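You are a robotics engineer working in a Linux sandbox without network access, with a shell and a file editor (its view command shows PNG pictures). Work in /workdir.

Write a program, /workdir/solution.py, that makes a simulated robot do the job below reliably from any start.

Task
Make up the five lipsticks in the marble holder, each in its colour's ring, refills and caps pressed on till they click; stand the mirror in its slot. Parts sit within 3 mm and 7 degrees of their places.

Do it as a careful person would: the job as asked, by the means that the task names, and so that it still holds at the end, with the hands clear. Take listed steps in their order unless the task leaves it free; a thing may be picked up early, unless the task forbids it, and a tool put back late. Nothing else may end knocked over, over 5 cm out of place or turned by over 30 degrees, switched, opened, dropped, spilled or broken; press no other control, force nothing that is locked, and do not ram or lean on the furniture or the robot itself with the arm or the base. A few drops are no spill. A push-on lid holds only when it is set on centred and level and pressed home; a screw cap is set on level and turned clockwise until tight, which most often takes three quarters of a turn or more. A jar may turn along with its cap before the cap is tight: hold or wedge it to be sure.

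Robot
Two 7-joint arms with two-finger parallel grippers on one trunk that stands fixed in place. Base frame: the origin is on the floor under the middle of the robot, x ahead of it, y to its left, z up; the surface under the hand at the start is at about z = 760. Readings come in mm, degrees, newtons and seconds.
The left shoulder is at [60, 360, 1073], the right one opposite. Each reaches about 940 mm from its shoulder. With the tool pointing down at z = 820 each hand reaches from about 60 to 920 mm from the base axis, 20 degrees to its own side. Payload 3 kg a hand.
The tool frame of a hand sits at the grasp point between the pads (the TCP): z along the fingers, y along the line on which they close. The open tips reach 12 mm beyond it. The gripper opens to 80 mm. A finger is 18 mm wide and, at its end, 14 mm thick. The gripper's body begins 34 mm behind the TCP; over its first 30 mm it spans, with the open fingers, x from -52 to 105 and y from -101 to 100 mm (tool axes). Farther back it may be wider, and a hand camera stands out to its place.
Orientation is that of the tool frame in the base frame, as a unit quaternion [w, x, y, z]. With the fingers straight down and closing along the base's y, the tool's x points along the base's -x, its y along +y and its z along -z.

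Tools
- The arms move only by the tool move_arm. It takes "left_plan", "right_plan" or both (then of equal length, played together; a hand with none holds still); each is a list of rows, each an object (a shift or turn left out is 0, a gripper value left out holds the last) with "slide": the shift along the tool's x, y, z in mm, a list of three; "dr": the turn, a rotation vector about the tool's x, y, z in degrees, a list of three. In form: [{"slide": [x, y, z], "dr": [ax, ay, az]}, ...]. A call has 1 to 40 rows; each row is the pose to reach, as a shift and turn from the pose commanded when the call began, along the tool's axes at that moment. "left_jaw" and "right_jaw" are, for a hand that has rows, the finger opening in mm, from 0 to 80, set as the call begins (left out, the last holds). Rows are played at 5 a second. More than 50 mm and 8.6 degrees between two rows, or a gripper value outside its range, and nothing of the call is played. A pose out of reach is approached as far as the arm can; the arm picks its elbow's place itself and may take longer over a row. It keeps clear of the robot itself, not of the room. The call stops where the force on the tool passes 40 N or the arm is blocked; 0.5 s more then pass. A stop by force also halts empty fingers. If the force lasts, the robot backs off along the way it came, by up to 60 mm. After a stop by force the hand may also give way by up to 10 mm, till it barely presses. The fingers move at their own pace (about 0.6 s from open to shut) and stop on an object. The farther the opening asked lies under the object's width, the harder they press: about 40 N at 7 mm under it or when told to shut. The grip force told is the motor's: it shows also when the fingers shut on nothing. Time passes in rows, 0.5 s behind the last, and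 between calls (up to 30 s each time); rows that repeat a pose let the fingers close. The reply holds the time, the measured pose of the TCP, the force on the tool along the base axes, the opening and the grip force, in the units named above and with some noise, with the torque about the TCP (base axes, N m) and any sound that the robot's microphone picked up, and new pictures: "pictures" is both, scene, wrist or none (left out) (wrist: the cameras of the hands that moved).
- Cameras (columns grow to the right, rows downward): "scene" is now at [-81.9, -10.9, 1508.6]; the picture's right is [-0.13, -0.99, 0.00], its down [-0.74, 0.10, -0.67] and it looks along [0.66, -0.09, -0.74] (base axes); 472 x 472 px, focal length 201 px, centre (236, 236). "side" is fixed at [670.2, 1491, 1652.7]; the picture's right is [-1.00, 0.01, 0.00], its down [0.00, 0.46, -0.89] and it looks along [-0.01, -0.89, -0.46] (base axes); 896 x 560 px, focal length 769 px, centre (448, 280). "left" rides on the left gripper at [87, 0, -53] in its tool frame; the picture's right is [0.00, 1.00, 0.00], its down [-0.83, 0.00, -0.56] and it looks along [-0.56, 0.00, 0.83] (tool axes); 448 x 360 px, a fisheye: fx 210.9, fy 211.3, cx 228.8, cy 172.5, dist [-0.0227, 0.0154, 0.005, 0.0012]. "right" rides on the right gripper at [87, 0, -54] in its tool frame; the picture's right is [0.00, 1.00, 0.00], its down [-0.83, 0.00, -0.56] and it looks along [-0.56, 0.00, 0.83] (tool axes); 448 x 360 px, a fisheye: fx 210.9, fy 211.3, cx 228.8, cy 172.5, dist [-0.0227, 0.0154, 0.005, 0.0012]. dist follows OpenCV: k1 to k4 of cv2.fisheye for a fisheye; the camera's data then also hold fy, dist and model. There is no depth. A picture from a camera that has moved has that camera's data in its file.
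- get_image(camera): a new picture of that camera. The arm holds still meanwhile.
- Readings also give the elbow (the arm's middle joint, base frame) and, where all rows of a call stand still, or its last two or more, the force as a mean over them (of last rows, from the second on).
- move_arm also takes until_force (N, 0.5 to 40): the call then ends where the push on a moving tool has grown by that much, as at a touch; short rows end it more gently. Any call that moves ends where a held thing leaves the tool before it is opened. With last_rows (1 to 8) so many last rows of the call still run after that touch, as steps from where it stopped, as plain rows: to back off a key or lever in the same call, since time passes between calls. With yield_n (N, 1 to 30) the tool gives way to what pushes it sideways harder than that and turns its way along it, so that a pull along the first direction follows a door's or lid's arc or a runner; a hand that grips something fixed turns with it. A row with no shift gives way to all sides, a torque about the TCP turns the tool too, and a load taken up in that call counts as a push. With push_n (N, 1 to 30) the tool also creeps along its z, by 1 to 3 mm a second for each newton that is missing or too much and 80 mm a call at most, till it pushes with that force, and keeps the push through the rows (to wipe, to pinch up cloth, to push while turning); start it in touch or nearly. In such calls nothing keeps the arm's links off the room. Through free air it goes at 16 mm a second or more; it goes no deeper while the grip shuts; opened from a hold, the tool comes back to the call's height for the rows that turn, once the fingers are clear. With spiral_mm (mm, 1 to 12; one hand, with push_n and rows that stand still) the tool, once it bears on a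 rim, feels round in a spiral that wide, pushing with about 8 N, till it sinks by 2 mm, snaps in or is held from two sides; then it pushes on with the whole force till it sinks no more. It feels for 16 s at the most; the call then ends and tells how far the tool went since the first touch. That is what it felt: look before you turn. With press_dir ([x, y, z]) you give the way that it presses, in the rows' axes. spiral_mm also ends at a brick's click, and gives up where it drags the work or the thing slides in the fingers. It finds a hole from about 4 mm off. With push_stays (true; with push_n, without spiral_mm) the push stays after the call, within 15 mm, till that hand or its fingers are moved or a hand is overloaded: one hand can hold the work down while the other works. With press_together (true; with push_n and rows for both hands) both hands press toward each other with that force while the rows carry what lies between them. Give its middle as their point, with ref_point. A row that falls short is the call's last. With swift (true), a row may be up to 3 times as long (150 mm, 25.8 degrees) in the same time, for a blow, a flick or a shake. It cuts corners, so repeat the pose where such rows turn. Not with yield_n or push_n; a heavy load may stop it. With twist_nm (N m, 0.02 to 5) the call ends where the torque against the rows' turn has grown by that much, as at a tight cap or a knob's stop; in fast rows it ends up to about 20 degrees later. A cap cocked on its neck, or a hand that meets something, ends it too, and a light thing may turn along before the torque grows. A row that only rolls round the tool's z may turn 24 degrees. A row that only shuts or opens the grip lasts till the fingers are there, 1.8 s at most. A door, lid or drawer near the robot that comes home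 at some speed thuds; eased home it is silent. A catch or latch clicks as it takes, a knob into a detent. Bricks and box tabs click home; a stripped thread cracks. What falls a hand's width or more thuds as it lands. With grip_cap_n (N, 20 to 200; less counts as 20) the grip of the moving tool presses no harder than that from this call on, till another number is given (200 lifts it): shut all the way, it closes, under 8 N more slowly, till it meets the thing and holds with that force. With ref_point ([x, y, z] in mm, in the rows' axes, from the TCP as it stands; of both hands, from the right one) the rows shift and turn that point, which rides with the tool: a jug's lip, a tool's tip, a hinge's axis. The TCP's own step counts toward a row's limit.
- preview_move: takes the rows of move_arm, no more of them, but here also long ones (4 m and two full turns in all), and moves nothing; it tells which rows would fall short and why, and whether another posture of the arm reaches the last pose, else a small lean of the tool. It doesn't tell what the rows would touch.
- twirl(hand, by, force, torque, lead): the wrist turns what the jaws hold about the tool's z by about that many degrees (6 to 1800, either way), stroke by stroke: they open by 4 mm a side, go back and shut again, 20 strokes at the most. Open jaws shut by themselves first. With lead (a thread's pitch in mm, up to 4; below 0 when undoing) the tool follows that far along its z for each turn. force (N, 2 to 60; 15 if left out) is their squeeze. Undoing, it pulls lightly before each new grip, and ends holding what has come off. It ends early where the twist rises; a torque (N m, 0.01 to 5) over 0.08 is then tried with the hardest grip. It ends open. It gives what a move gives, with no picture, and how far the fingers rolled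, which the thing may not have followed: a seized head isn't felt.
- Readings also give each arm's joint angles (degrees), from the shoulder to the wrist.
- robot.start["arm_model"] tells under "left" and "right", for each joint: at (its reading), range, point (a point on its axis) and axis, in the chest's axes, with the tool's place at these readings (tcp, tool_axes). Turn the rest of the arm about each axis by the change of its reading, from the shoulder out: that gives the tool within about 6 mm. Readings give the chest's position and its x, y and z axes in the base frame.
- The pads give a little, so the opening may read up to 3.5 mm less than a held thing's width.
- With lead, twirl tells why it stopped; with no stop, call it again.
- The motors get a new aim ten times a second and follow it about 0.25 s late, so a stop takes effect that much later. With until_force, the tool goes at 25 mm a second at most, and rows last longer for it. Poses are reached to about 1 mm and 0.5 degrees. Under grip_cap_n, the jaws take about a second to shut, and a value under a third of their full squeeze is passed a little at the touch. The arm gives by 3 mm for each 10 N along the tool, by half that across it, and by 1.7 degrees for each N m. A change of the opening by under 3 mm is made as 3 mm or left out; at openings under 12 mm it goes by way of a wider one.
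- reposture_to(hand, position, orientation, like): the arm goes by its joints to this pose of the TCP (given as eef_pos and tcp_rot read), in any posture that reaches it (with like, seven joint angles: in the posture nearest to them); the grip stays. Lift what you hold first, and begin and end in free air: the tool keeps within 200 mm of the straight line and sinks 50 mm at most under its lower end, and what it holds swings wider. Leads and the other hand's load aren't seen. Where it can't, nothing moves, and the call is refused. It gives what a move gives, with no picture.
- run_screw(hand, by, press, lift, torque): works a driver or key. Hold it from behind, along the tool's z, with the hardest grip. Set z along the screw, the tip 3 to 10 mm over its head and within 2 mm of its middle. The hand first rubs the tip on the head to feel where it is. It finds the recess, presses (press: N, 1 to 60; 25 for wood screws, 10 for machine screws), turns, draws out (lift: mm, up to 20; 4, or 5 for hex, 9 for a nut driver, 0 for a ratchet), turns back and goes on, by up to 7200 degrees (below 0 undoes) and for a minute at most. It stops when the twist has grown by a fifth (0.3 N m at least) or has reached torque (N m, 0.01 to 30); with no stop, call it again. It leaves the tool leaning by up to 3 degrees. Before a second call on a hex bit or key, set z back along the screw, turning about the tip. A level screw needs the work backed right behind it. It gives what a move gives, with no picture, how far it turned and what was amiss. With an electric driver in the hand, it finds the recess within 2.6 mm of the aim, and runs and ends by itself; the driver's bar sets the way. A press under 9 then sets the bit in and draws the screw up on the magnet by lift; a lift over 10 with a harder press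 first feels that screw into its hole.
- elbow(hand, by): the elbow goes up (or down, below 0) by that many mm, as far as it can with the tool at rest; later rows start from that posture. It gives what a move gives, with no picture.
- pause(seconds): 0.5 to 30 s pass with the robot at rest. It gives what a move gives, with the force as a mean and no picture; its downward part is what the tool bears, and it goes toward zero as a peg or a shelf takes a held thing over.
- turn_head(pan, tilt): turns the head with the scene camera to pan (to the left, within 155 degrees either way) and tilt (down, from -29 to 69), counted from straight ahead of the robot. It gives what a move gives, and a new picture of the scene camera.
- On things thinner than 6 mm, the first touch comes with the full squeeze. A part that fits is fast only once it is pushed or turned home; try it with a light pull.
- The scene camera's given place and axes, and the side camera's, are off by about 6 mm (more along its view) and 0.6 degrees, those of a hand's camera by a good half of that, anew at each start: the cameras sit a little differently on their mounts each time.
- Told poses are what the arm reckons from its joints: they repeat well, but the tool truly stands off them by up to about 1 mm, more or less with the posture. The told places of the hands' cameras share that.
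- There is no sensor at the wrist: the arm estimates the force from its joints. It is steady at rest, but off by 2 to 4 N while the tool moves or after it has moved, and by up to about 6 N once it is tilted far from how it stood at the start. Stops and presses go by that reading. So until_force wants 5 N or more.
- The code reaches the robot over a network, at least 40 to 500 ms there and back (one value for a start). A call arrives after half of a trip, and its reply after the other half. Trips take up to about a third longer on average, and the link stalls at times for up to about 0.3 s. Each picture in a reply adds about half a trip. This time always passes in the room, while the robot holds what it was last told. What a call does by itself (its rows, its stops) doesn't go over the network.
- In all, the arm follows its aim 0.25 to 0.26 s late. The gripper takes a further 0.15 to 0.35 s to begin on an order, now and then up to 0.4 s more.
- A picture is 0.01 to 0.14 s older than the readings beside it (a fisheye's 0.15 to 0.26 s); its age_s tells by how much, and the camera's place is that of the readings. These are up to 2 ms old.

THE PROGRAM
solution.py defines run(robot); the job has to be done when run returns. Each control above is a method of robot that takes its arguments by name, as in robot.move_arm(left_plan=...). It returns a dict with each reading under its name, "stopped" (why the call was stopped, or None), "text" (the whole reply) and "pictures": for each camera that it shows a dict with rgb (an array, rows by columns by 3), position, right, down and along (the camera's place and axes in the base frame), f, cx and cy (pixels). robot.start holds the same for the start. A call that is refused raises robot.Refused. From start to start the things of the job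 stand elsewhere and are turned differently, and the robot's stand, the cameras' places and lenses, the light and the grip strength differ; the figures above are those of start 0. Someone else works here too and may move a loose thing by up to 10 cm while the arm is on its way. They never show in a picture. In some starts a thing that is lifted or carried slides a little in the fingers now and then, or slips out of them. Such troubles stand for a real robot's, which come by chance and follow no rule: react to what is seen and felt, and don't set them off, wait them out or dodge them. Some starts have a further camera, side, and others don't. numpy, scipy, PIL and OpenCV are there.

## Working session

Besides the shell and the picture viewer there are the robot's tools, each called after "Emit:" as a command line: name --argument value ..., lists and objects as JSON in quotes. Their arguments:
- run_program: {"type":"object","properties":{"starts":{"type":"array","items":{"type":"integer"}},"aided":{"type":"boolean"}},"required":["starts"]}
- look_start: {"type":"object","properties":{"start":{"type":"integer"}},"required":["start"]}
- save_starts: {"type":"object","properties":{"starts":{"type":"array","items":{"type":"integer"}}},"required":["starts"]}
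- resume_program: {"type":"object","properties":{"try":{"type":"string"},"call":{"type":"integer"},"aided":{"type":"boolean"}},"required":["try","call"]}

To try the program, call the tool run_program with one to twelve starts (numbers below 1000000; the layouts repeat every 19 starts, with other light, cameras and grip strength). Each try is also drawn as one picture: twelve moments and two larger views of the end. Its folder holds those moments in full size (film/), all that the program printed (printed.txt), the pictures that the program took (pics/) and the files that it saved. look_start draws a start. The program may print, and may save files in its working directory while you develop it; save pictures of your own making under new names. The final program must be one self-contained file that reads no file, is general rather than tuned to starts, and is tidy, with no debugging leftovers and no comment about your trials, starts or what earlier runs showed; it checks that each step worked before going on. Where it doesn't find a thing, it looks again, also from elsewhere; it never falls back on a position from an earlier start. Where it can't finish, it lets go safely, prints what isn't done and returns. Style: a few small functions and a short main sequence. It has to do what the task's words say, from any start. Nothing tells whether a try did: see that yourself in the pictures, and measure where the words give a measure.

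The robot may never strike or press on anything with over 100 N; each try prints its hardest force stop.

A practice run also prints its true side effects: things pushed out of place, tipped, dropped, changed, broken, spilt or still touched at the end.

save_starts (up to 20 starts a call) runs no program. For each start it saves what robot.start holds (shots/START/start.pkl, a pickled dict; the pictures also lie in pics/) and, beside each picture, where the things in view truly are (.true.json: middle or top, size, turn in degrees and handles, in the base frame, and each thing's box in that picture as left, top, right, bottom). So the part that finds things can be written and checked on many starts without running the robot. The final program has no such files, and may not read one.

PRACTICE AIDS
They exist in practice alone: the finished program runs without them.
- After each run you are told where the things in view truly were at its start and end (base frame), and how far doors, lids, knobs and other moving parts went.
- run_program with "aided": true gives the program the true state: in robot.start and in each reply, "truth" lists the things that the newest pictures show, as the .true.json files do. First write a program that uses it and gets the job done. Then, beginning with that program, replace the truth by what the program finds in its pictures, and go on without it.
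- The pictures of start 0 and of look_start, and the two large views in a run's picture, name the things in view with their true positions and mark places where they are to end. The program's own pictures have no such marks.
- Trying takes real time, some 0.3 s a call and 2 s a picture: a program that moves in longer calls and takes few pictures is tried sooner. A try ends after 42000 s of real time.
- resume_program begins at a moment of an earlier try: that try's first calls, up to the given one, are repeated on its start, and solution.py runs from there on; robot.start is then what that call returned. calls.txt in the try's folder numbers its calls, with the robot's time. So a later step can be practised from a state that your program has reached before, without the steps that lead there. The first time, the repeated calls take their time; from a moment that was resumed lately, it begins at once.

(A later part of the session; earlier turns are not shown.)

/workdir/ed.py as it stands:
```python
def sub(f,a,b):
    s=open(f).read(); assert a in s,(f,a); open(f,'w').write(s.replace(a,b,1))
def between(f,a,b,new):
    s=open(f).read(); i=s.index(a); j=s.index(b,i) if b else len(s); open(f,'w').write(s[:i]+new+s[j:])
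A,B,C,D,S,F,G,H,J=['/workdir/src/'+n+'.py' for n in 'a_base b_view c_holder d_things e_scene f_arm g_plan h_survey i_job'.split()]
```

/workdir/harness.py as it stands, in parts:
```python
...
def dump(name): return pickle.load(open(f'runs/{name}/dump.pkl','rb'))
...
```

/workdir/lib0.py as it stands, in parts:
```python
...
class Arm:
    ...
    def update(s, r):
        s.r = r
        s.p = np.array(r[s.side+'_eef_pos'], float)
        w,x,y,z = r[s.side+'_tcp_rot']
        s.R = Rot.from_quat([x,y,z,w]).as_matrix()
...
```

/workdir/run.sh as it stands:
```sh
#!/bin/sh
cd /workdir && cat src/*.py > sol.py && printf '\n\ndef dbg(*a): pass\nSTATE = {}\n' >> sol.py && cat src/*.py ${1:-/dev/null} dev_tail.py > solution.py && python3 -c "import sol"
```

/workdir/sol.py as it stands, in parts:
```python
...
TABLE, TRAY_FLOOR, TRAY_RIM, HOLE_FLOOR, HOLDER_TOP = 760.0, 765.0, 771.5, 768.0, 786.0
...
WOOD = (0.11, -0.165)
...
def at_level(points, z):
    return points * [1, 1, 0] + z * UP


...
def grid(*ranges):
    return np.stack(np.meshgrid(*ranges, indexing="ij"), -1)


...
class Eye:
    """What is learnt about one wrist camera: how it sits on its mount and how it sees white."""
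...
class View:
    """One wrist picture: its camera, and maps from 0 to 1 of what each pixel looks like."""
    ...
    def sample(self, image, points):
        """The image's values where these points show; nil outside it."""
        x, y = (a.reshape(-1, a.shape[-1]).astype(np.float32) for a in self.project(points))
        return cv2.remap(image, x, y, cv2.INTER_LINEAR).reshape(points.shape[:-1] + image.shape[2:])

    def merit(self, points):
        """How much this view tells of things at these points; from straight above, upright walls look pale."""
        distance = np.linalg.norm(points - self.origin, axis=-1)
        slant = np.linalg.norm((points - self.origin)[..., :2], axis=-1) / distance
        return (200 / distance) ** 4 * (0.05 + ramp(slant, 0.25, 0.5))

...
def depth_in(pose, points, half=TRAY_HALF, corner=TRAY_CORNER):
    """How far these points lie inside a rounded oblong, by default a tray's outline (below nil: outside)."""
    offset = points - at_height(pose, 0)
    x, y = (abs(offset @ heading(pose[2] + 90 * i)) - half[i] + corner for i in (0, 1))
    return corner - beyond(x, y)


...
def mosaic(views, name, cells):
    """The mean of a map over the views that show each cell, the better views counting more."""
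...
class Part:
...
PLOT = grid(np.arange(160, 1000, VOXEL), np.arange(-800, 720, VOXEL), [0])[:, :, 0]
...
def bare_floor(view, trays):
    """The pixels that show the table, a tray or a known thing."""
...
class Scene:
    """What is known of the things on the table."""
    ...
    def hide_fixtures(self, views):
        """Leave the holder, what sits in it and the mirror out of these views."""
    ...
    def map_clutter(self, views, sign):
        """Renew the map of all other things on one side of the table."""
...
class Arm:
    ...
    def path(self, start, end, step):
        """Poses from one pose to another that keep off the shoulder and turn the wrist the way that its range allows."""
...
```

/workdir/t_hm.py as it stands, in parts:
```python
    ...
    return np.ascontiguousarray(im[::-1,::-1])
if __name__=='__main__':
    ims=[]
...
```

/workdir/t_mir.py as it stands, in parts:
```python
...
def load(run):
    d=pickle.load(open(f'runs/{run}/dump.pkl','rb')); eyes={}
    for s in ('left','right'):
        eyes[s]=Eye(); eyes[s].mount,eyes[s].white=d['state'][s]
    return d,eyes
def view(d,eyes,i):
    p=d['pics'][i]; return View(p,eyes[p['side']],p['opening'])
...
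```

View /workdir/v/a.png

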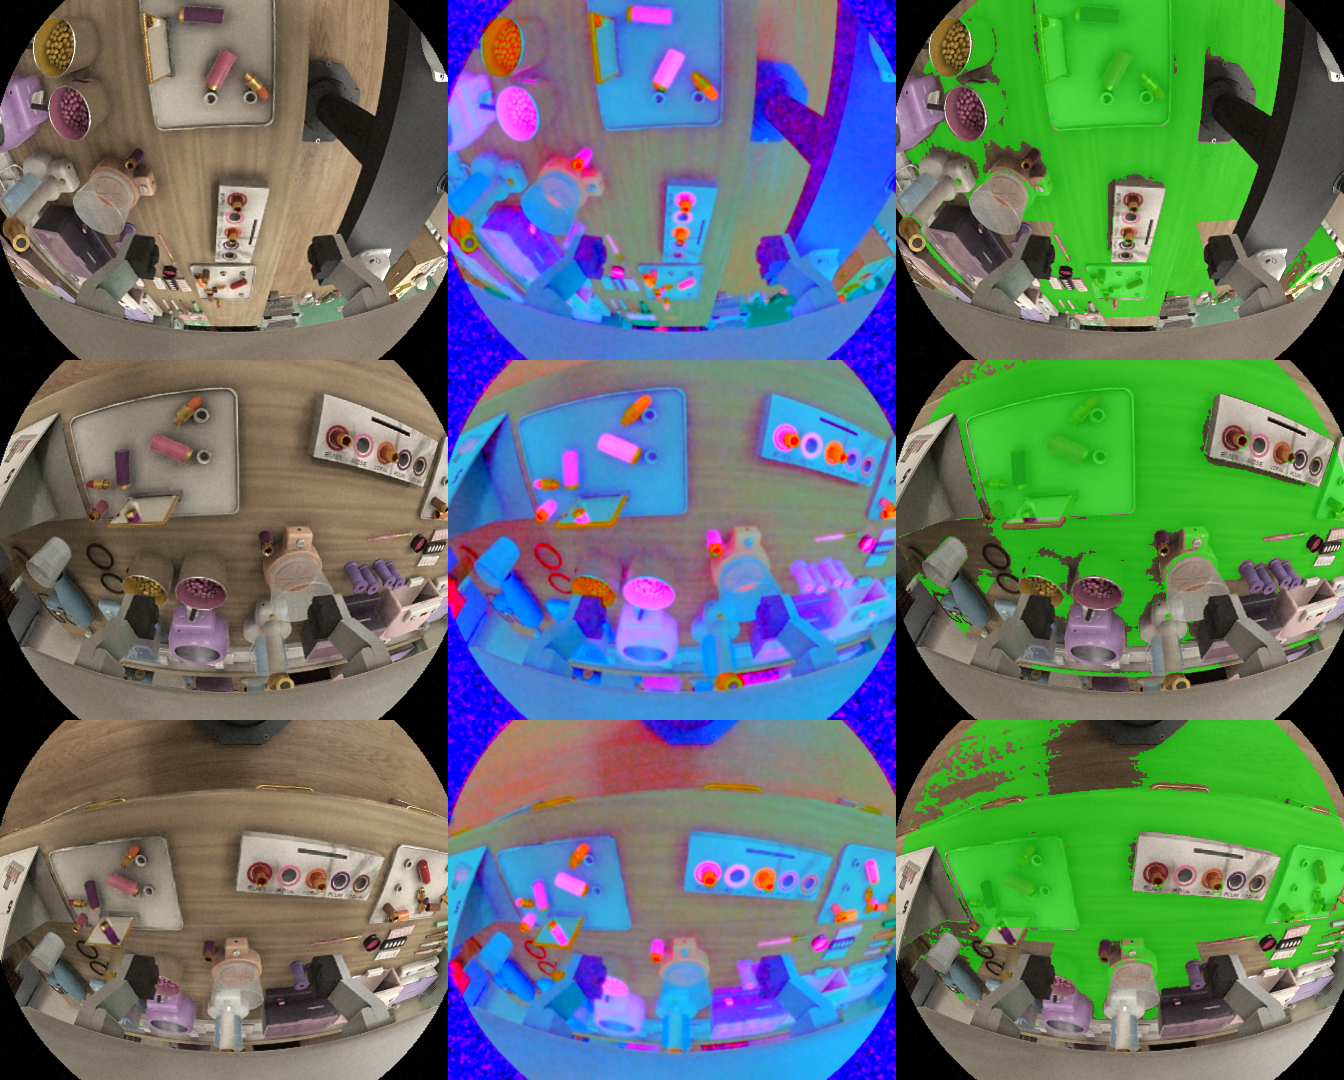

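```bash
cd /workdir && python3 lg3.py 023_start41 023_start46 023_start70 023_start40 | cut -c1-200; for r in 41 46; do echo "=== $r"; grep -v "^    \|option" runs/023_start$r/log.txt | grep -B6 TROUBLE | cut -c1-230; done
```

```text
--- 023_start41 16/16 first tap
 !the left hand fell short
 !the left hand fell short
 !the left hand fell short
 !the left hand fell short
orange refill passed r -2.96 slid [0.01 1.73 1.38] 0.91 
red refill pushed r -4.29
hang [-5.72 -2.05 18.4]
--- 023_start46 12/16 first tap
orange case in l -0.71 8 taps [-0.05 -0.15 15.61] [-1.05 -0.24 16.81] [0.92 0.14 15.31] .. [0.94 -0.46 -0.19] slid [-0. 0.78 0.19] 0.77 
purple case in r -0.74 !the fingers met something
brown case in l -0.73 3 taps [-0.09 0.59 14.16] [-0.53 -0.4 14.06] [0.53 -0.08 -1.35] .. [0.53 -0.08 -1.35] slid [-0.02 0.95 1.14] 0.9 
purple case in r -1.1 3 taps [1.19 -0.11 14.73] [0.43 -0.59 15.9] [0.65 0.07 -0.59] .. [0.65 0.07 -0.59] slid [-0. -0.68 0.03] 0.7 
orange refill pushed r -2.63
purple cap passed r -0.46 10 taps [-1.32 -0.39 24.83] [-0.22 0.81 26.02] [1.18 -0.27 26.42] .. [-1.54 0.1 -1.37] slid [-0.01 1.14 2.29] 0.75 
hang [-6.14 -1.39 18.6]
--- 023_start70 13/16 first tap
red case in l -0.76 !the fingers missed the red case
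brown refill pushed l -2.27
brown refill pushed l -2.85
red refill pushed r -3.21
red refill passed r -2.48 slid [-0. -1.66 0.33] 0.91 
pink refill pushed l -4.22
pink refill pushed l -4.36
red cap in l -0.24 slid [-0.01 -0.17 1.43] 0.44 
orange cap passed l -0.62 3 taps [0.34 -0.13 30.25] [-0.91 -0.32 30.85] [0.57 0.13 2.75] .. [0.57 0.13 2.75] slid [0. -0.35 -0.54] 0.79 
purple cap passed r -0.35 3 taps [-0.21 -0.5 28.37] [-0.81 -0.49 28.47] [0.95 1.02 1.57] .. [0.95 1.02 1.57] slid [-0. -0.51 0.25] 0.75 
pink cap passed r -0.25 3 taps [-0.75 -0.44 28.39] [-0.68 -0.05 27.89] [0.62 -0.08 1.79] .. [0.62 -0.08 1.79] slid [-0. -0.86 0.34] 0.56 
hang [1.59 6.62 18.4]
--- 023_start40 15/18 first tap
orange case in l -0.7 18 taps [-0.06 0.35 15.21] [-0.84 -0.26 16.22] [0.5 0.51 15.51] .. [-0.04 1.47 0.11] slid [0. -0.84 -0.21] 0.86 
purple cap passed r -0.59 3 taps [-0.39 -0.26 28.06] [-0.48 0.18 27.96] [0.46 0.74 0.86] .. [0.46 0.74 0.86] slid [0. -0.5 -0.22] 0.64 
hang [-1.46 -6.33 18.7]
mirror     24 taps [0.81 -0.21 17.6] [-0.91 -0.02 17.6] [0.43 -0.1 17.5] .. [-2.36 -0.01 16.6] slid [-0. -0.47 0.47] 0.45 
mirror     !it doesn't go in
hang [-5.9 0.78 13.5]
hang [-1.63 -6.19 18.2]
=== 41
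  #16  t40.0 l 8 [552.9, 295.2, 1070.2] F [-1.6, 0.1, -1.4] w 79.9 0.0 q [-43 -13  48 128  11  61  -1] pic9 
  #17  t42.4 l 7 [444.1, 193.5, 1039.5] F [-1.5, 1.1, 0.6] w 79.9 0.0 q [-29 -31  49 144  27  60   2] pic10 
  #18  t45.0 l 8 [443.2, 13.4, 980.4] F [-2.2, 1.7, 1.5] w 79.9 0.0 q [-55 -13  96 131  17  49  30] pic11 
  #19  t47.4 l 7 [482.9, -136.2, 989.7] F [-0.6, -0.5, 0.3] w 79.9 0.1 q [-83 -36 123  99  33  64  29] pic12 
  #20  t48.9 l 2 [482.3, -131.9, 1027.7] F [-0.5, 6.8, -22.6] w 79.9 0.0 q [-85 -33 124  95  26  71  33] 
  #21  t49.9 l 1 [486.1, -134.4, 1049.7] F [-0.1, 10.8, -8.5] w 79.9 0.0 q [-84 -29 123  96  28  67  32] 
TROUBLE the left hand fell short
--
  #38  t91.3 l 8 [553.8, 294.6, 1070.5] F [-1.9, -0.2, -0.2] w 79.9 0.2 q [-96  27 110 127 -28  66  29] pic22 
  #39  t93.7 l 7 [443.9, 193.6, 1039.8] F [-1.1, 1.1, 0.2] w 79.9 0.0 q [-101   34  128  144  -30   62   47] pic23 
  #40  t96.5 l 8 [444.4, 13.6, 980.5] F [-0.8, 1.8, -0.5] w 79.9 0.0 q [-75  -4 117 131   5  48  39] pic24 
  #41  t99.0 l 7 [483.2, -135.9, 989.8] F [-0.3, 0.1, -0.5] w 79.9 0.0 q [-89 -31 131  99  26  61  33] pic25 
  #42  t100.3 l 2 [483.3, -130.0, 1028.4] F [-0.2, 7.8, -22.4] w 79.9 0.1 q [-88 -30 128  95  23  69  35] 
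  #43  t101.4 l 1 [485.7, -135.3, 1049.0] F [-1.4, 9.7, -6.6] w 79.9 0.1 q [-87 -27 128  97  25  66  34] 
TROUBLE the left hand fell short
--
  #60  t142.6 l 8 [553.5, 291.5, 1070.4] F [-2.6, -1.4, -0.6] w 79.9 0.1 q [-116   14  127  128  -13   61   18] pic35 
  #61  t145.0 l 7 [443.4, 191.8, 1040.4] F [0.0, 0.0, -0.4] w 79.9 0.1 q [-117   26  142  144  -18   58   38] pic36 
  #62  t147.6 l 8 [444.5, 11.5, 979.6] F [-2.9, 0.5, -0.2] w 79.9 0.1 q [-95  -2 137 131   2  47  40] pic37 
  #63  t150.1 l 7 [484.4, -137.5, 989.9] F [-1.6, 0.5, -0.3] w 79.9 0.0 q [-97 -28 141  99  20  60  37] pic38 
  #64  t151.5 l 2 [484.0, -131.9, 1027.5] F [0.1, 6.3, -23.2] w 79.9 0.0 q [-95 -27 138  95  17  68  39] 
  #65  t152.8 l 1 [487.4, -137.3, 1048.5] F [-0.9, 5.2, -3.5] w 79.9 0.0 q [-96 -24 139  96  18  65  39] 
TROUBLE the left hand fell short
--
  #82  t193.9 l 8 [553.6, 292.7, 1070.9] F [-2.2, 0.8, -0.7] w 79.9 0.1 q [-117   14  128  128  -12   61   17] pic48 
  #83  t196.3 l 7 [444.5, 190.9, 1039.4] F [-3.2, 0.1, -0.3] w 79.9 0.0 q [-116   25  142  144  -18   58   39] pic49 
  #84  t198.9 l 8 [443.6, 12.3, 980.0] F [-2.6, 0.9, -0.4] w 79.9 0.1 q [-98  -2 140 131   2  47  41] pic50 
  #85  t201.4 l 7 [484.2, -138.1, 989.9] F [-2.9, -0.8, 0.0] w 79.9 0.1 q [-96 -28 140  99  21  60  37] pic51 
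  #86  t202.8 l 2 [483.9, -132.7, 1026.5] F [-1.2, 8.0, -22.8] w 79.9 0.2 q [-96 -27 140  95  17  68  40] 
  #87  t203.9 l 1 [486.9, -136.8, 1050.7] F [-0.7, 10.0, -7.4] w 79.9 0.2 q [-96 -23 139  97  18  64  38] 
TROUBLE the left hand fell short
=== 46
  #126  t326.2 r 3 [487.5, -407.0, 869.0] F [1.2, 1.3, -0.5] w 31.9 0.0 q [  -7    3    1  151    0   27 -110] {'right_jaw': 32.049415131013035}
  #127  t329.1 r 10 [487.0, -407.2, 819.2] F [2.1, 0.9, -0.1] w 31.9 0.1 q [  -7   12    1  150    0   19 -109] {'until_force': 7}
  #128  t330.9 r 9 [488.2, -407.3, 816.1] F [1.5, 1.0, 1.0] w 31.9 0.0 q [  -8   12    1  150    0   18 -110] {'until_force': 7} stopped in row 4 (right hand): touch's line, as far along as the tool got
  #129  t332.4 r 8 [487.5, -408.2, 815.6] F [0.6, 0.7, 1.6] w 31.9 0.0 q [  -8   12    1  150    0   17 -110] {'until_force': 7} stopped in row 3 (right hand): touch's line, as far along as the tool got
  #130  t333.5 r 1 [486.4, -407.7, 823.6] F [1.1, 0.9, -0.9] w 31.9 0.0 q [  -8   11    1  151    0   19 -110] 
  #131  t335.4 r 5 [486.8, -407.7, 919.5] F [-0.7, 0.8, -2.8] w 31.9 0.1 q [  -8   -5    1  150    1   35 -110] 
TROUBLE the fingers met something
```

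```bash
cd /workdir && head -30 runs/023_start41/log.txt | cut -c1-150; head -5 runs/023_start41/calls.txt | cut -c1-300; grep -h "^  #" runs/02[23]*/log.txt | python3 -c "
import sys,re,numpy as np
big=0
for l in sys.stdin:
    m=re.search(r'F \[([^\]]*)\]',l)
    if m and 'until_force' not in l:
        f=np.array(m.group(1).split(','),float); z=float(re.search(r'\[([^\]]*)\]',l).group(1).split(',')[2])
        if z>870 and np.linalg.norm(f)>8: print(l[:150].rstrip())
"
```

```text
  #1  t1.4 l 1 [679.7, 102.4, 1080.0] F [-1.9, -0.3, -0.7] w 79.9 0.1 q [19 22  4 88 -1 71 23] 
  #2  t4.1 l 9 [479.6, 329.9, 1079.6] F [-0.1, -1.2, 0.2] w 79.9 0.1 q [  9 -23  -5 141  -2  62   6] 
  #3  t5.1 r 1 [469.6, -440.1, 1079.8] F [-1.4, 0.0, 2.6] w 79.9 0.1 q [-11 -23   0 141   0  62 -11] 
  #4  t6.8 r 4 [479.4, -329.8, 1080.6] F [-1.7, -0.7, 2.4] w 79.9 0.2 q [ -5 -23   9 141   4  62   1] 
  #5  t7.8 l 1 [480.0, 329.2, 1079.6] F [-0.2, -0.6, 0.4] w 79.9 0.1 q [  9 -22  -5 141  -2  62   6] 
  #6  t11.1 l 12 [539.9, -0.1, 1040.5] F [-2.6, 0.3, -0.1] w 79.9 0.0 q [ 23  11  14 110  -3  60  39] pic0 
search holder [ 484. -136.  112.] 1.0
  #7  t13.7 l 7 [483.5, -135.8, 989.9] F [-1.2, 0.6, 0.0] w 79.9 0.1 q [ 34  23  18 100  -8  58  55] pic1 
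  #8  t15.9 l 6 [484.7, -135.6, 890.1] F [-1.9, 1.0, -1.0] w 79.9 0.1 q [ 39  31  12 103  -8  46  84] pic2 
  #9  t19.5 l 13 [483.5, -136.3, 889.7] F [-1.3, 0.7, 0.2] w 79.9 0.2 q [ 27  33  25 103 -18  48  11] pic3 
  #10  t22.9 l 12 [484.1, -136.4, 890.1] F [-1.9, 0.2, -0.2] w 79.9 0.1 q [ 16  37  38 102 -29  50 -63] pic4 
calibrated [ 481.91 -134.78  111.23] 0.16 [-0.27 -2.15 -3.12  0.35 -0.19 -0.15]
  #11  t24.9 l 3 [484.8, -135.7, 979.5] F [-2.3, -0.7, -0.3] w 79.9 0.2 q [ 13  30  42 100 -23  59 -66] {'left_jaw': 80.0}
  #12  t27.3 l 8 [543.6, 13.9, 979.7] F [-2.7, 0.3, -0.2] w 79.9 0.0 q [ -13   22   52  114  -20   54 -120] pic5 
  #13  t29.9 l 8 [545.0, 194.5, 1040.3] F [-1.8, 0.4, 0.0] w 79.9 0.1 q [ -33   -7   51  128    6   56 -156] pic6 
  #14  t33.5 l 13 [504.0, 133.9, 999.8] F [-0.7, -0.5, 0.6] w 79.9 0.1 q [-38  -8  64 134   9  50 -69] pic7 
  #15  t37.4 l 14 [553.7, 113.3, 979.9] F [-3.1, 1.2, 1.0] w 79.9 0.0 q [-29  13  57 124 -14  51  36] pic8 
  #16  t40.0 l 8 [552.9, 295.2, 1070.2] F [-1.6, 0.1, -1.4] w 79.9 0.0 q [-43 -13  48 128  11  61  -1] pic9 
  #17  t42.4 l 7 [444.1, 193.5, 1039.5] F [-1.5, 1.1, 0.6] w 79.9 0.0 q [-29 -31  49 144  27  60   2] pic10 
  #18  t45.0 l 8 [443.2, 13.4, 980.4] F [-2.2, 1.7, 1.5] w 79.9 0.0 q [-55 -13  96 131  17  49  30] pic11 
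  #19  t47.4 l 7 [482.9, -136.2, 989.7] F [-0.6, -0.5, 0.3] w 79.9 0.1 q [-83 -36 123  99  33  64  29] pic12 
  #20  t48.9 l 2 [482.3, -131.9, 1027.7] F [-0.5, 6.8, -22.6] w 79.9 0.0 q [-85 -33 124  95  26  71  33] 
  #21  t49.9 l 1 [486.1, -134.4, 1049.7] F [-0.1, 10.8, -8.5] w 79.9 0.0 q [-84 -29 123  96  28  67  32] 
TROUBLE the left hand fell short
  #22  t51.0 l 1 [485.7, -135.6, 1080.6] F [-1.0, 8.3, -5.7] w 79.9 0.1 q [-83 -27 122  95  27  69  32] 
  #23  t54.6 l 14 [481.4, 326.3, 1085.6] F [-2.2, -1.0, 0.4] w 79.9 0.2 q [-108   46  123  137  -39   75   36] 
  #24  t55.7 l 1 [479.2, 330.1, 1079.7] F [-0.8, -1.9, 1.9] w 79.9 0.0 q [-108   46  123  138  -39   75   36] 
  #25  t56.8 r 1 [479.7, -330.5, 1080.4] F [-0.9, -1.0, 1.7] w 79.9 0.0 q [ -5 -23   9 141   4  62   1] 
  #26  t57.9 r 1 [480.2, -329.4, 1079.4] F [-1.2, -1.7, 1.5] w 79.9 0.0 q [ -5 -22   9 141   4  62   1] 
  #27  t58.9 l 1 [479.2, 330.1, 1079.9] F [-1.0, -1.7, 1.8] w 79.9 0.1 q [-108   46  123  138  -39   75   36] 
1 1.4 s move_arm
2 4.1 s move_arm
3 5.1 s move_arm
4 6.8 s move_arm
5 7.8 s move_arm
  #20  t48.9 l 2 [482.3, -131.9, 1027.7] F [-0.5, 6.8, -22.6] w 79.9 0.0 q [-85 -33 124  95  26  71  33]
  #21  t49.9 l 1 [486.1, -134.4, 1049.7] F [-0.1, 10.8, -8.5] w 79.9 0.0 q [-84 -29 123  96  28  67  32]
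  #22  t51.0 l 1 [485.7, -135.6, 1080.6] F [-1.0, 8.3, -5.7] w 79.9 0.1 q [-83 -27 122  95  27  69  32]
  #42  t100.3 l 2 [483.3, -130.0, 1028.4] F [-0.2, 7.8, -22.4] w 79.9 0.1 q [-88 -30 128  95  23  69  35]
  #43  t101.4 l 1 [485.7, -135.3, 1049.0] F [-1.4, 9.7, -6.6] w 79.9 0.1 q [-87 -27 128  97  25  66  34]
  #44  t102.5 l 1 [485.1, -136.5, 1080.7] F [0.1, 10.8, -6.8] w 79.9 0.0 q [-87 -24 128  95  23  68  36]
  #64  t151.5 l 2 [484.0, -131.9, 1027.5] F [0.1, 6.3, -23.2] w 79.9 0.0 q [-95 -27 138  95  17  68  39]
  #66  t153.9 l 1 [487.0, -137.1, 1080.9] F [-2.4, 11.6, -6.8] w 79.9 0.0 q [-95 -21 138  95  18  66  38]
  #86  t202.8 l 2 [483.9, -132.7, 1026.5] F [-1.2, 8.0, -22.8] w 79.9 0.2 q [-96 -27 140  95  17  68  40]
  #87  t203.9 l 1 [486.9, -136.8, 1050.7] F [-0.7, 10.0, -7.4] w 79.9 0.2 q [-96 -23 139  97  18  64  38]
  #88  t204.9 l 1 [486.7, -138.2, 1079.8] F [-0.1, 12.8, -6.8] w 79.9 0.2 q [-95 -22 138  95  18  66  38]
  #108  t253.7 l 2 [483.8, -131.6, 1027.2] F [-0.4, 8.4, -23.9] w 79.9 0.1 q [-96 -27 140  95  17  68  40]
  #109  t254.8 l 1 [484.4, -135.5, 1034.8] F [-0.4, 12.0, -30.5] w 79.9 0.0 q [-96 -26 139  95  18  67  39]
  #194  t496.2 r 3 [648.7, -111.2, 871.2] F [-3.9, 0.6, 10.6] w 32.9 0.2 q [ 15  29   9 111 -12  36  46] {'right_jaw': 32.39770539665465}
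  #195  t497.1 r 2 [648.5, -111.3, 870.9] F [-6.0, 3.5, 21.3] w 33.2 0.9 q [ 15  29   8 111 -12  35  46] {'right_jaw': 32.39770539665465}
  #274  t720.2 r 3 [652.8, -123.2, 871.3] F [1.8, -1.7, 10.0] w 31.5 1.5 q [ 10  30  12 110  -6  39 -46] {'right_jaw': 30.80002430073156}
  #275  t721.1 r 2 [652.6, -123.1, 871.2] F [3.5, -3.1, 21.7] w 31.8 3.1 q [ 11  30  11 110  -6  39 -45] {'right_jaw': 30.80002430073156}
  #312  t827.6 r 3 [644.0, -121.4, 873.5] F [-2.6, 2.8, 12.4] w 30.4 1.1 q [ 28  26  -5 117  -6  27  35] {'right_jaw': 30.38287902812089}
  #313  t828.5 r 2 [644.1, -121.6, 873.3] F [-5.0, 3.5, 25.9] w 30.8 1.9 q [ 27  26  -5 117  -6  27  35] {'right_jaw': 30.38287902812089}
  #517  t1361.8 r 3 [638.0, -149.7, 871.6] F [-2.9, 1.2, 12.4] w 31.8 0.8 q [ -17   31   38  117  -40   36 -120] {'right_jaw': 31.53221587063902}
  #518  t1362.8 r 2 [638.3, -149.7, 871.4] F [-5.2, 0.3, 25.5] w 31.8 0.5 q [ -17   31   38  117  -41   35 -121] {'right_jaw': 31.53221587063902}
```

```bash
cd /workdir && python3 - <<'E'
import cv2,numpy as np,glob
f=sorted(glob.glob('runs/023_start41/film/*.png'))[:3]
print(f)
cv2.imwrite('v/a.png',np.hstack([cv2.imread(x) for x in f]))
E
python3 - <<'E'
import pickle
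s=pickle.load(open('/workdir/shots/3/start.pkl','rb'))
print([k for k in s]); print(s['arm_model']['left']); print(s['left_elbow'], s['left_joint angles'])
E
```

```text
['runs/023_start41/film/00_0s.png', 'runs/023_start41/film/01_47s.png', 'runs/023_start41/film/02_99s.png']
['stopped', 'text', 'clock', 'left_eef_pos', 'left_tcp_rot', 'left_contact_force', 'left_moment', 'left_opening', 'left_finger_force', 'left_joint angles', 'left_elbow', 'right_eef_pos', 'right_tcp_rot', 'right_contact_force', 'right_moment', 'right_opening', 'right_finger_force', 'right_joint angles', 'right_elbow', 'chest position', 'chest axes', 'pictures', 'arm_model']
{'at': [35.69, -13.83, 6.88, 128.23, 1.78, 65.61, 41.59], 'range': [[-164.0, 164.0], [-99.0, 99.0], [-164.0, 164.0], [6.0, 174.0], [-164.0, 164.0], [-33.0, 179.0], [-209.0, 119.0]], 'point': [[60.0, 360.0, 0.0], [60.0, 360.0, 0.0], [-1.4, 404.1, 306.8], [57.5, 349.7, 326.4], [342.5, 92.9, 242.3], [342.5, 92.9, 242.3], [408.2, 34.6, 135.2]], 'axis': [[0.0, 0.0, -1.0], [0.5834, 0.8122, 0.0], [0.1942, -0.1395, -0.971], [0.6737, 0.7385, 0.0286], [-0.6803, 0.6045, 0.4144], [0.6643, 0.7474, 0.0003], [0.001, -0.0013, 1.0]], 'slides': [False, False, False, False, False, False, False], 'tcp': [408.1, 34.7, 35.2], 'tool_axes': [[-1.0, 0.0008, 0.001], [0.0008, 1.0, 0.0013], [-0.001, 0.0013, -1.0]]}
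[56.9, 349.9, 1399.0] [35.7, -13.8, 6.9, 128.2, 1.8, 65.6, 41.6]
```

View /workdir/v/a.png

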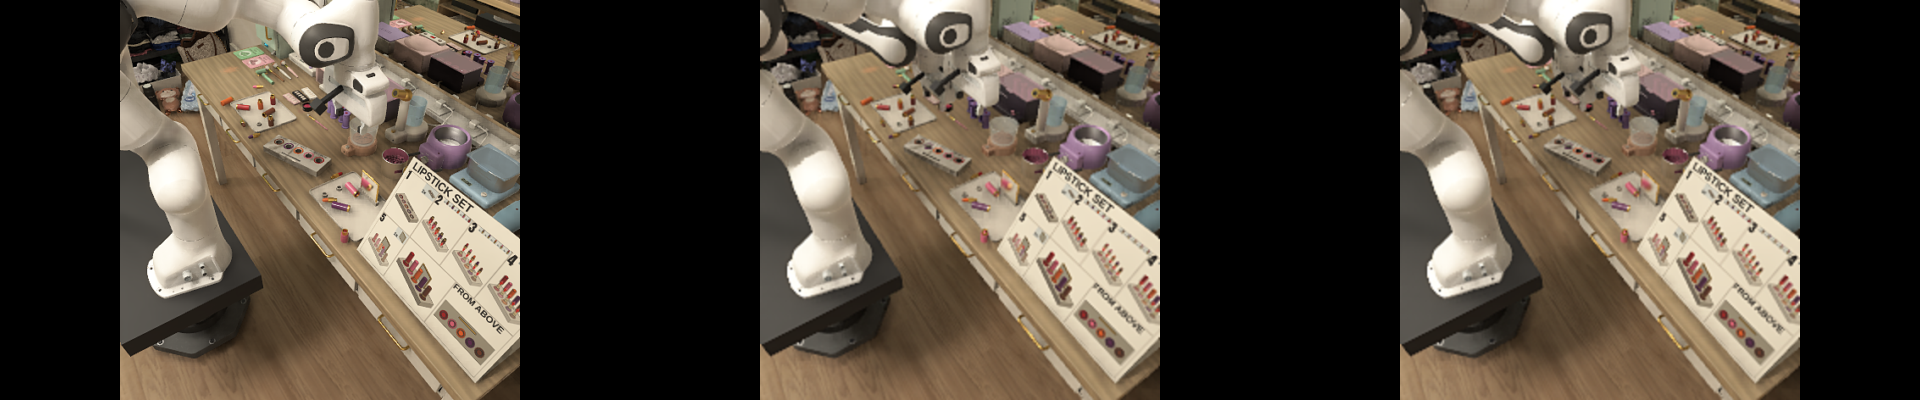

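```bash
cd /workdir && export OMP_NUM_THREADS=1 OPENBLAS_NUM_THREADS=1 && cat > mk_surveys.py <<'E'
# keeps the first survey of each side of the later runs: data/sv_<run>.pkl
import glob,re,pickle,os,numpy as np
for f in sorted(glob.glob('runs/02*_start*/dump.pkl')):
    run=f.split('/')[1]; out=f'data/sv_{run}.pkl'
    if os.path.exists(out): continue
    try: d=pickle.load(open(f,'rb')); sc=d['state']['scenes'][0]
    except Exception as e: print(run,e); continue
    pics=[]; last={}
    for l in open(f'runs/{run}/log.txt'):
        m=re.search(r'pic(\d+)',l)
        if m: pics.append(int(m.group(1)))
        if l.startswith('tray '): last[d['pics'][pics[-1]]['side']]=[d['pics'][i] for i in pics[-8:]]
        if l.startswith('snapshot'): break
    if len(last)==2: pickle.dump(dict(scene=sc,pics=last,eyes={s:d['state'][s] for s in last}),open(out,'wb')); print(run,end=' ')
E
python3 mk_surveys.py; cat > sv.py <<'E'
import sys,glob,pickle,numpy as np,cv2,time
from sol import *
RUNS=[f[8:-4] for f in sorted(glob.glob('data/sv_*.pkl'))]
def load_sv(run):
    d=pickle.load(open(f'data/sv_{run}.pkl','rb')); sc=Scene(); vars(sc).update(d['scene']); sc.parts=[Part(**p) for p in sc.parts]
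    sc.heights=sc.heights.astype(float); V={}
    for s,pics in d['pics'].items():
        e=Eye(); e.mount,e.white=d['eyes'][s]; V[s]=[View(p,e,p['opening']) for p in pics]
    return sc,V
def tile(ims,n,path='v/a.png'):
    ims=list(ims)
    while len(ims)%n: ims.append(0*ims[0])
    cv2.imwrite(path,np.vstack([np.hstack(ims[i:i+n]) for i in range(0,len(ims),n)]))
def bgr(v): return np.ascontiguousarray(v.picture['rgb'][:,:,::-1])
E
cat > t_f.py <<'E'
from sv import *
ims=[]
for run in RUNS[::3][:8]:
    sc,V=load_sv(run); v=V['right'][3]
    c=cv2.GaussianBlur(v.chroma,(0,0),1.2)-WOOD; L=cv2.GaussianBlur(v.light,(0,0),1)
    w=(np.linalg.norm(c,axis=-1)<.08)&(v.valid>0); c-=np.median(c[w],0); L-=np.median(L[w])
    f=c[...,0]+0.12*L
    box=np.s_[110:290,60:390]
    ims+=[bgr(v)[box],cv2.applyColorMap(np.clip(128+f*1000,0,255).astype(np.uint8),cv2.COLORMAP_TURBO)[box]]
tile(ims,4)
E
python3 t_f.py
```

```text
020_start22 020_start26 020_start27 020_start29 020_start30 020_start31 020_start33 020_start34 021_start30 'scenes'
021_start33 'scenes'
022_start35 022_start36 022_start38 022_start42 022_start43 022_start49 022_start51 023_start39 023_start40 023_start41 023_start46 023_start50 023_start52 023_start70 
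```

View /workdir/v/a.png

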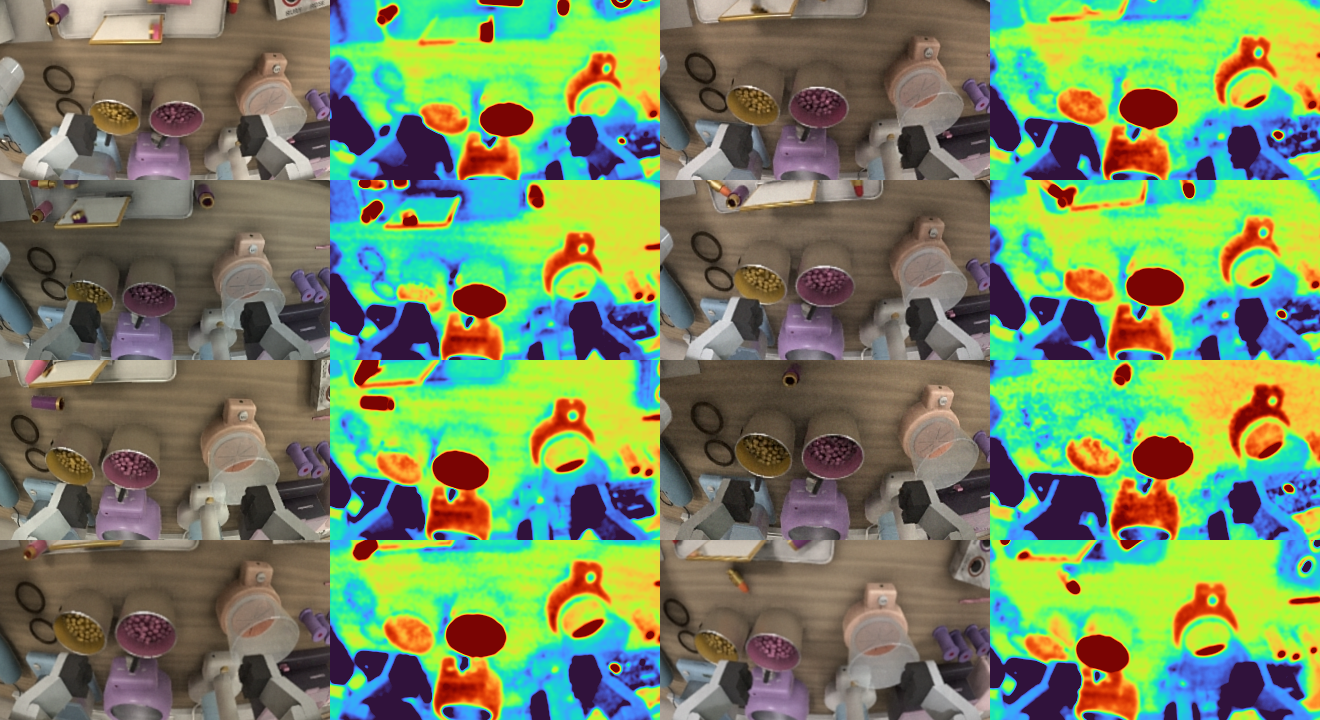

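```bash
cd /workdir && export OMP_NUM_THREADS=1 OPENBLAS_NUM_THREADS=1 && cp -r src src_old4 && python3 - <<'E'
from ed import *
between(S,'def bare_floor','def flatness','''def bare_floor(view, trays):
    """The pixels that show the table, a tray or a known thing."""
    def blur(image, width):
        return cv2.GaussianBlur(image.astype(np.float32), (0, 0), width)
    rays = view.eye.rays @ view.axes
    spots = view.origin + rays * (TABLE - view.origin[2]) / np.minimum(rays[..., 2:], -0.05)
    wood = (np.linalg.norm(blur(view.chroma, 1) - WOOD, axis=-1) < 0.08) & (view.valid > 0)
    wood &= view.light > np.median(view.light[wood]) - 0.4
    # Wood gets redder in the shade; what is both redder and lighter than the wood around it is something else.
    rosy = blur(view.chroma[..., 0] + 0.12 * view.light, 1.2)
    for _ in range(2):
        wood &= rosy < blur(rosy * wood, 25) / (blur(wood, 25) + 1e-6) + 0.045
    return view.valid * np.any([wood, view.free == 0] + [depth_in(tray, spots) > -5 for tray in trays], 0)


''')
E
./run.sh; cat > t_m4.py <<'E'
from sv import *
def remap(run):
    sc,V=load_sv(run); M=[]
    for side,k in(('right',-1),('left',1)):
        sc.hide_fixtures(V[side]); m=k*(PLOT[0,:,1]-sc.middle[1])>0
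        fine=cv2.resize(PLOT[:,m],None,fx=2,fy=2); tot=0; wt=0
        for v in V[side]:
            w=(v.sample(v.valid,at_level(fine,765))*v.merit(at_level(fine,765)))[...,None]**2; tot=tot+w*v.sample(bgr(v).astype(np.float32),at_level(fine,765)); wt=wt+w
        M.append(tot/(wt+1e-9)); sc.map_clutter(V[side],k)
    return sc,np.hstack(M).clip(0,255).astype(np.uint8)
def one(run):
    t=time.time(); sc,M=remap(run); h=cv2.resize(sc.heights,None,fx=2,fy=2,interpolation=cv2.INTER_NEAREST)
    col=cv2.applyColorMap((np.clip(np.sqrt(h/150),0,1)*255).astype(np.uint8),cv2.COLORMAP_TURBO)
    im=M.copy(); im[h>0]=(0.35*im+0.65*col)[h>0]
    x=np.mean([t[0] for t in sc.trays.values()]); i0=int((x-40-160)/2); j0=max(int((sc.holder[1]-600+800)/2),0); box=np.s_[i0:i0+170,j0:j0+620]
    out=[]
    for a in (im,M) if BOTH else (im,):
        a=cv2.resize(a[box][::-1,::-1],(660,180)); cv2.putText(a,run,(3,175),0,.5,(0,255,255),1); out.append(a)
    return out
BOTH=len(sys.argv)>3
if __name__=='__main__':
    import multiprocessing as mp
    with mp.Pool(2) as P: tile(sum(P.map(one,RUNS[int(sys.argv[1]):int(sys.argv[2])],1),[]),2)
E
time python3 t_m4.py 16 22 b
```

```text
multiprocessing.pool.RemoteTraceback: 
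"""
Traceback (most recent call last):
  File "/workdir/t_m4.py", line 14, in one
    im=M.copy(); im[h>0]=(0.35*im+0.65*col)[h>0]
                          ~~~~~~~^~~~~~~~~
ValueError: operands could not be broadcast together with shapes (420,758,3) (420,760,3) 
"""

The above exception was the direct cause of the following exception:

Traceback (most recent call last):
  File "/workdir/t_m4.py", line 23, in <module>
    with mp.Pool(2) as P: tile(sum(P.map(one,RUNS[int(sys.argv[1]):int(sys.argv[2])],1),[]),2)
                                   ~~~~~^^^^^^^^^^^^^^^^^^^^^^^^^^^^^^^^^^^^^^^^^^^^^^^
ValueError: operands could not be broadcast together with shapes (420,758,3) (420,760,3) 

real	0m12.597s
user	0m23.510s
sys	0m0.684s
```

View /workdir/v/a.png

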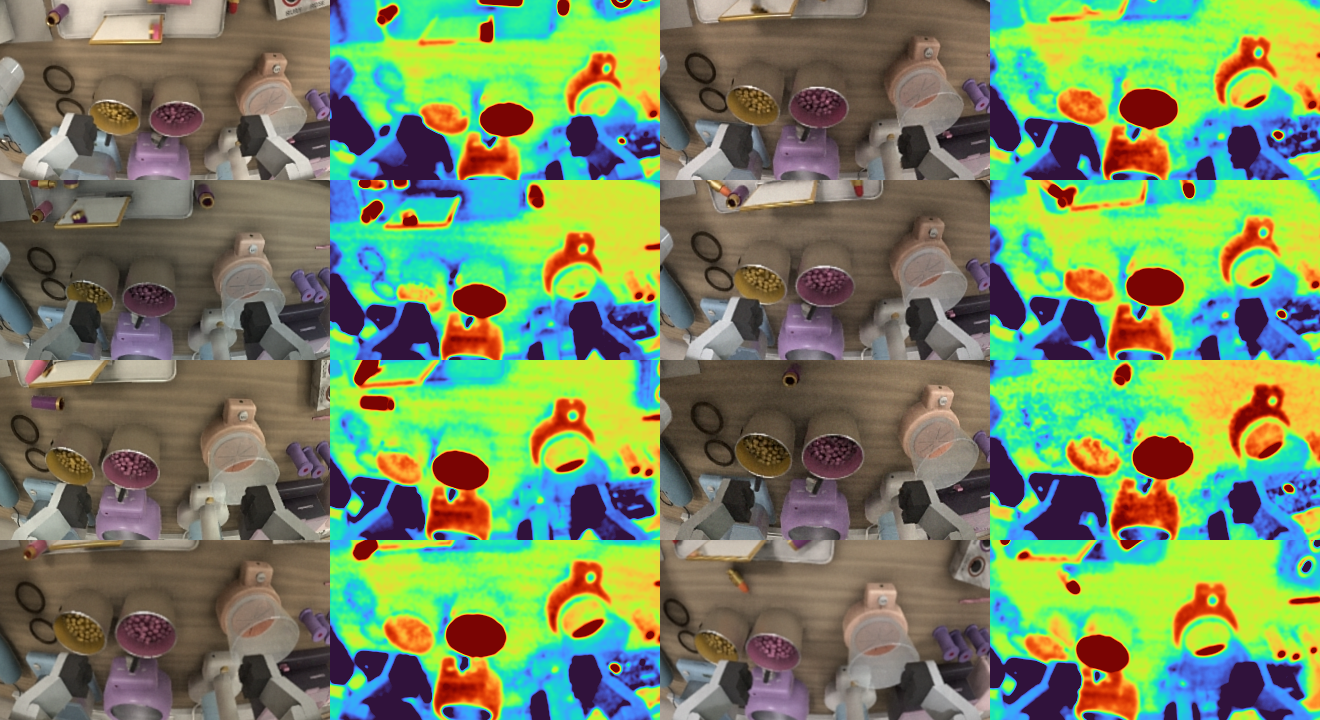

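```bash
cd /workdir && export OMP_NUM_THREADS=1 OPENBLAS_NUM_THREADS=1 && sed -i 's/m=k\*(PLOT\[0,:,1\]-sc.middle\[1\])>0$/m=k*(PLOT[0,:,1]-sc.middle[1]-.01)>0/' t_m4.py && time python3 t_m4.py 16 22 b
```

```text
real	0m12.812s
user	0m23.216s
sys	0m0.730s
```

View /workdir/v/a.png

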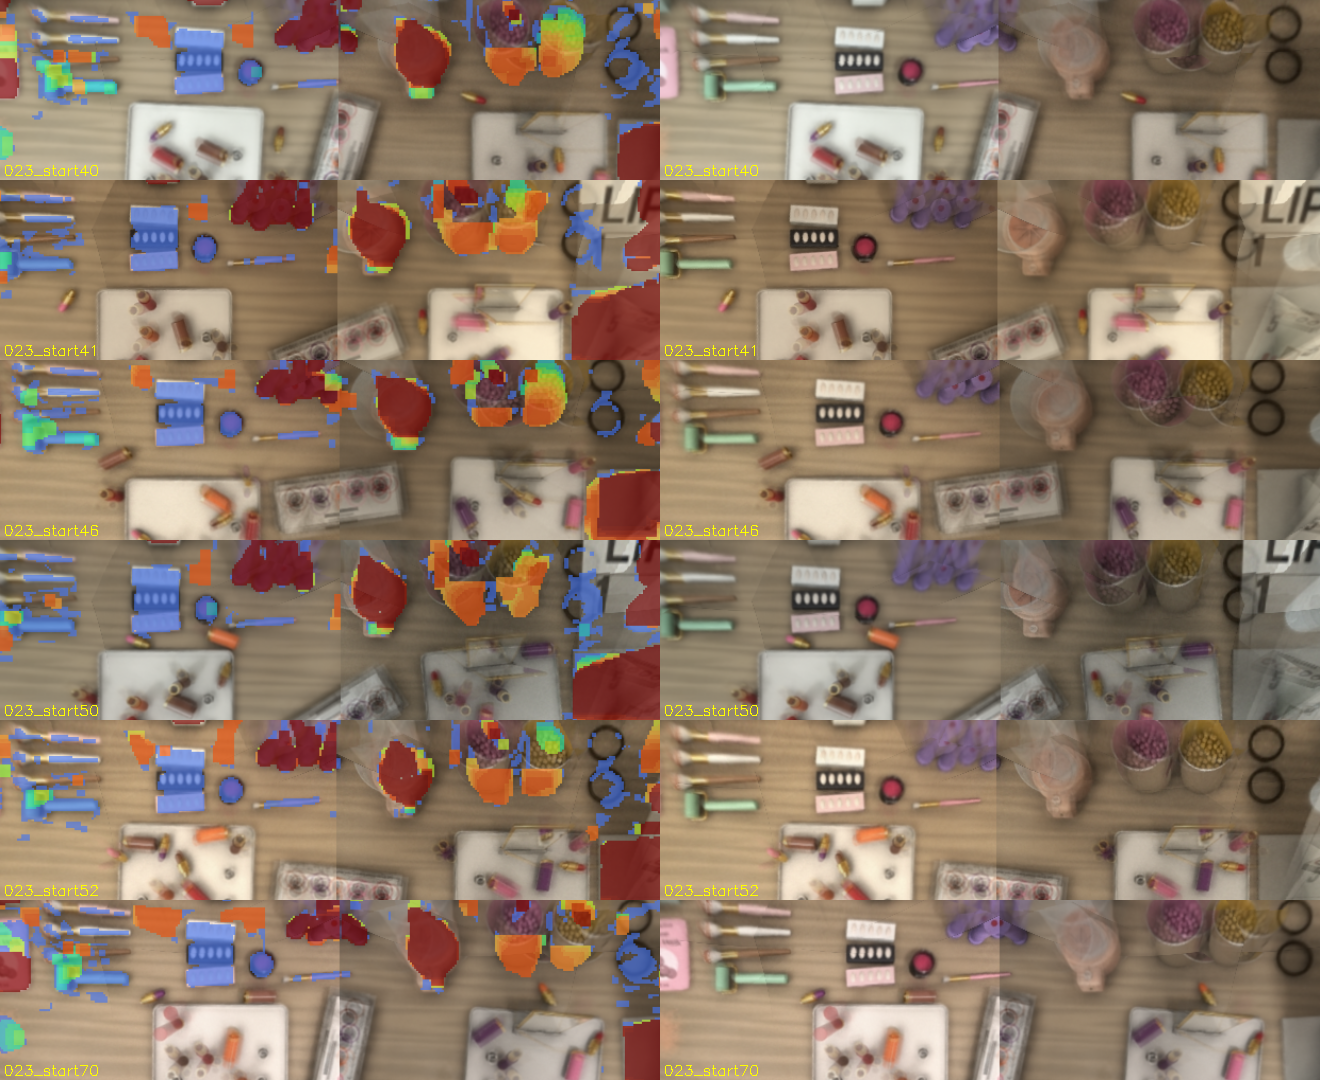

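```bash
cd /workdir && export OMP_NUM_THREADS=1 OPENBLAS_NUM_THREADS=1 && cat > t_f.py <<'E'
from sv import *
def flat(views, cells, z, b=1.0):
    blur, spots, total, energy, weights = ndimage.gaussian_filter, at_level(cells, z), 0, 0, 0
    for view in views:
        weight, light = ndimage.minimum_filter(view.sample(view.free, spots), 3), view.sample(blur(view.light, 0.6), spots)
        detail = light - blur(light * weight, 3) / (blur(weight, 3) + 1e-6)
        total, energy, weights = total + weight * detail, energy + weight * detail ** 2, weights + weight
    shared = blur((total ** 2 - energy) / np.maximum(weights - 1, 1), 2.5)
    return (weights > 2.5) * shared / (blur(energy, 2.5) + 0.003 * weights + 1e-6)
ims=[]
for run in RUNS[16:22]:
    sc,V=load_sv(run); t=sc.trays['left']; cells=grid(np.arange(t[0]+230,t[0]+80,-1.5),np.arange(t[1]+330,t[1]-330,-1.5),[0])[:,:,0]
    Z=np.arange(0,40,2.); F=np.array([flat(V['left'],cells,760+z) for z in Z]); h=Z[F.argmax(0)]
    col=cv2.applyColorMap((h/40*255).astype(np.uint8),cv2.COLORMAP_TURBO); col[F.max(0)<.35]=0
    M=cv2.cvtColor(np.clip(128+110*mosaic(V['left'],'light',at_level(cells,768)),0,255).astype(np.uint8),cv2.COLOR_GRAY2BGR)
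    ims+=[cv2.resize(a,None,fx=1.5,fy=1.5,interpolation=cv2.INTER_NEAREST) for a in (M,col)]
bar=cv2.applyColorMap(np.tile((np.linspace(0,255,ims[0].shape[1])).astype(np.uint8),(ims[0].shape[0],1)),cv2.COLORMAP_TURBO)
for z in range(0,40,5): cv2.putText(bar,str(z),(int(z/40*bar.shape[1]),30),0,.6,(255,255,255),2)
tile(ims+[bar],2)
E
python3 t_f.py
```

```text
(no output)
```

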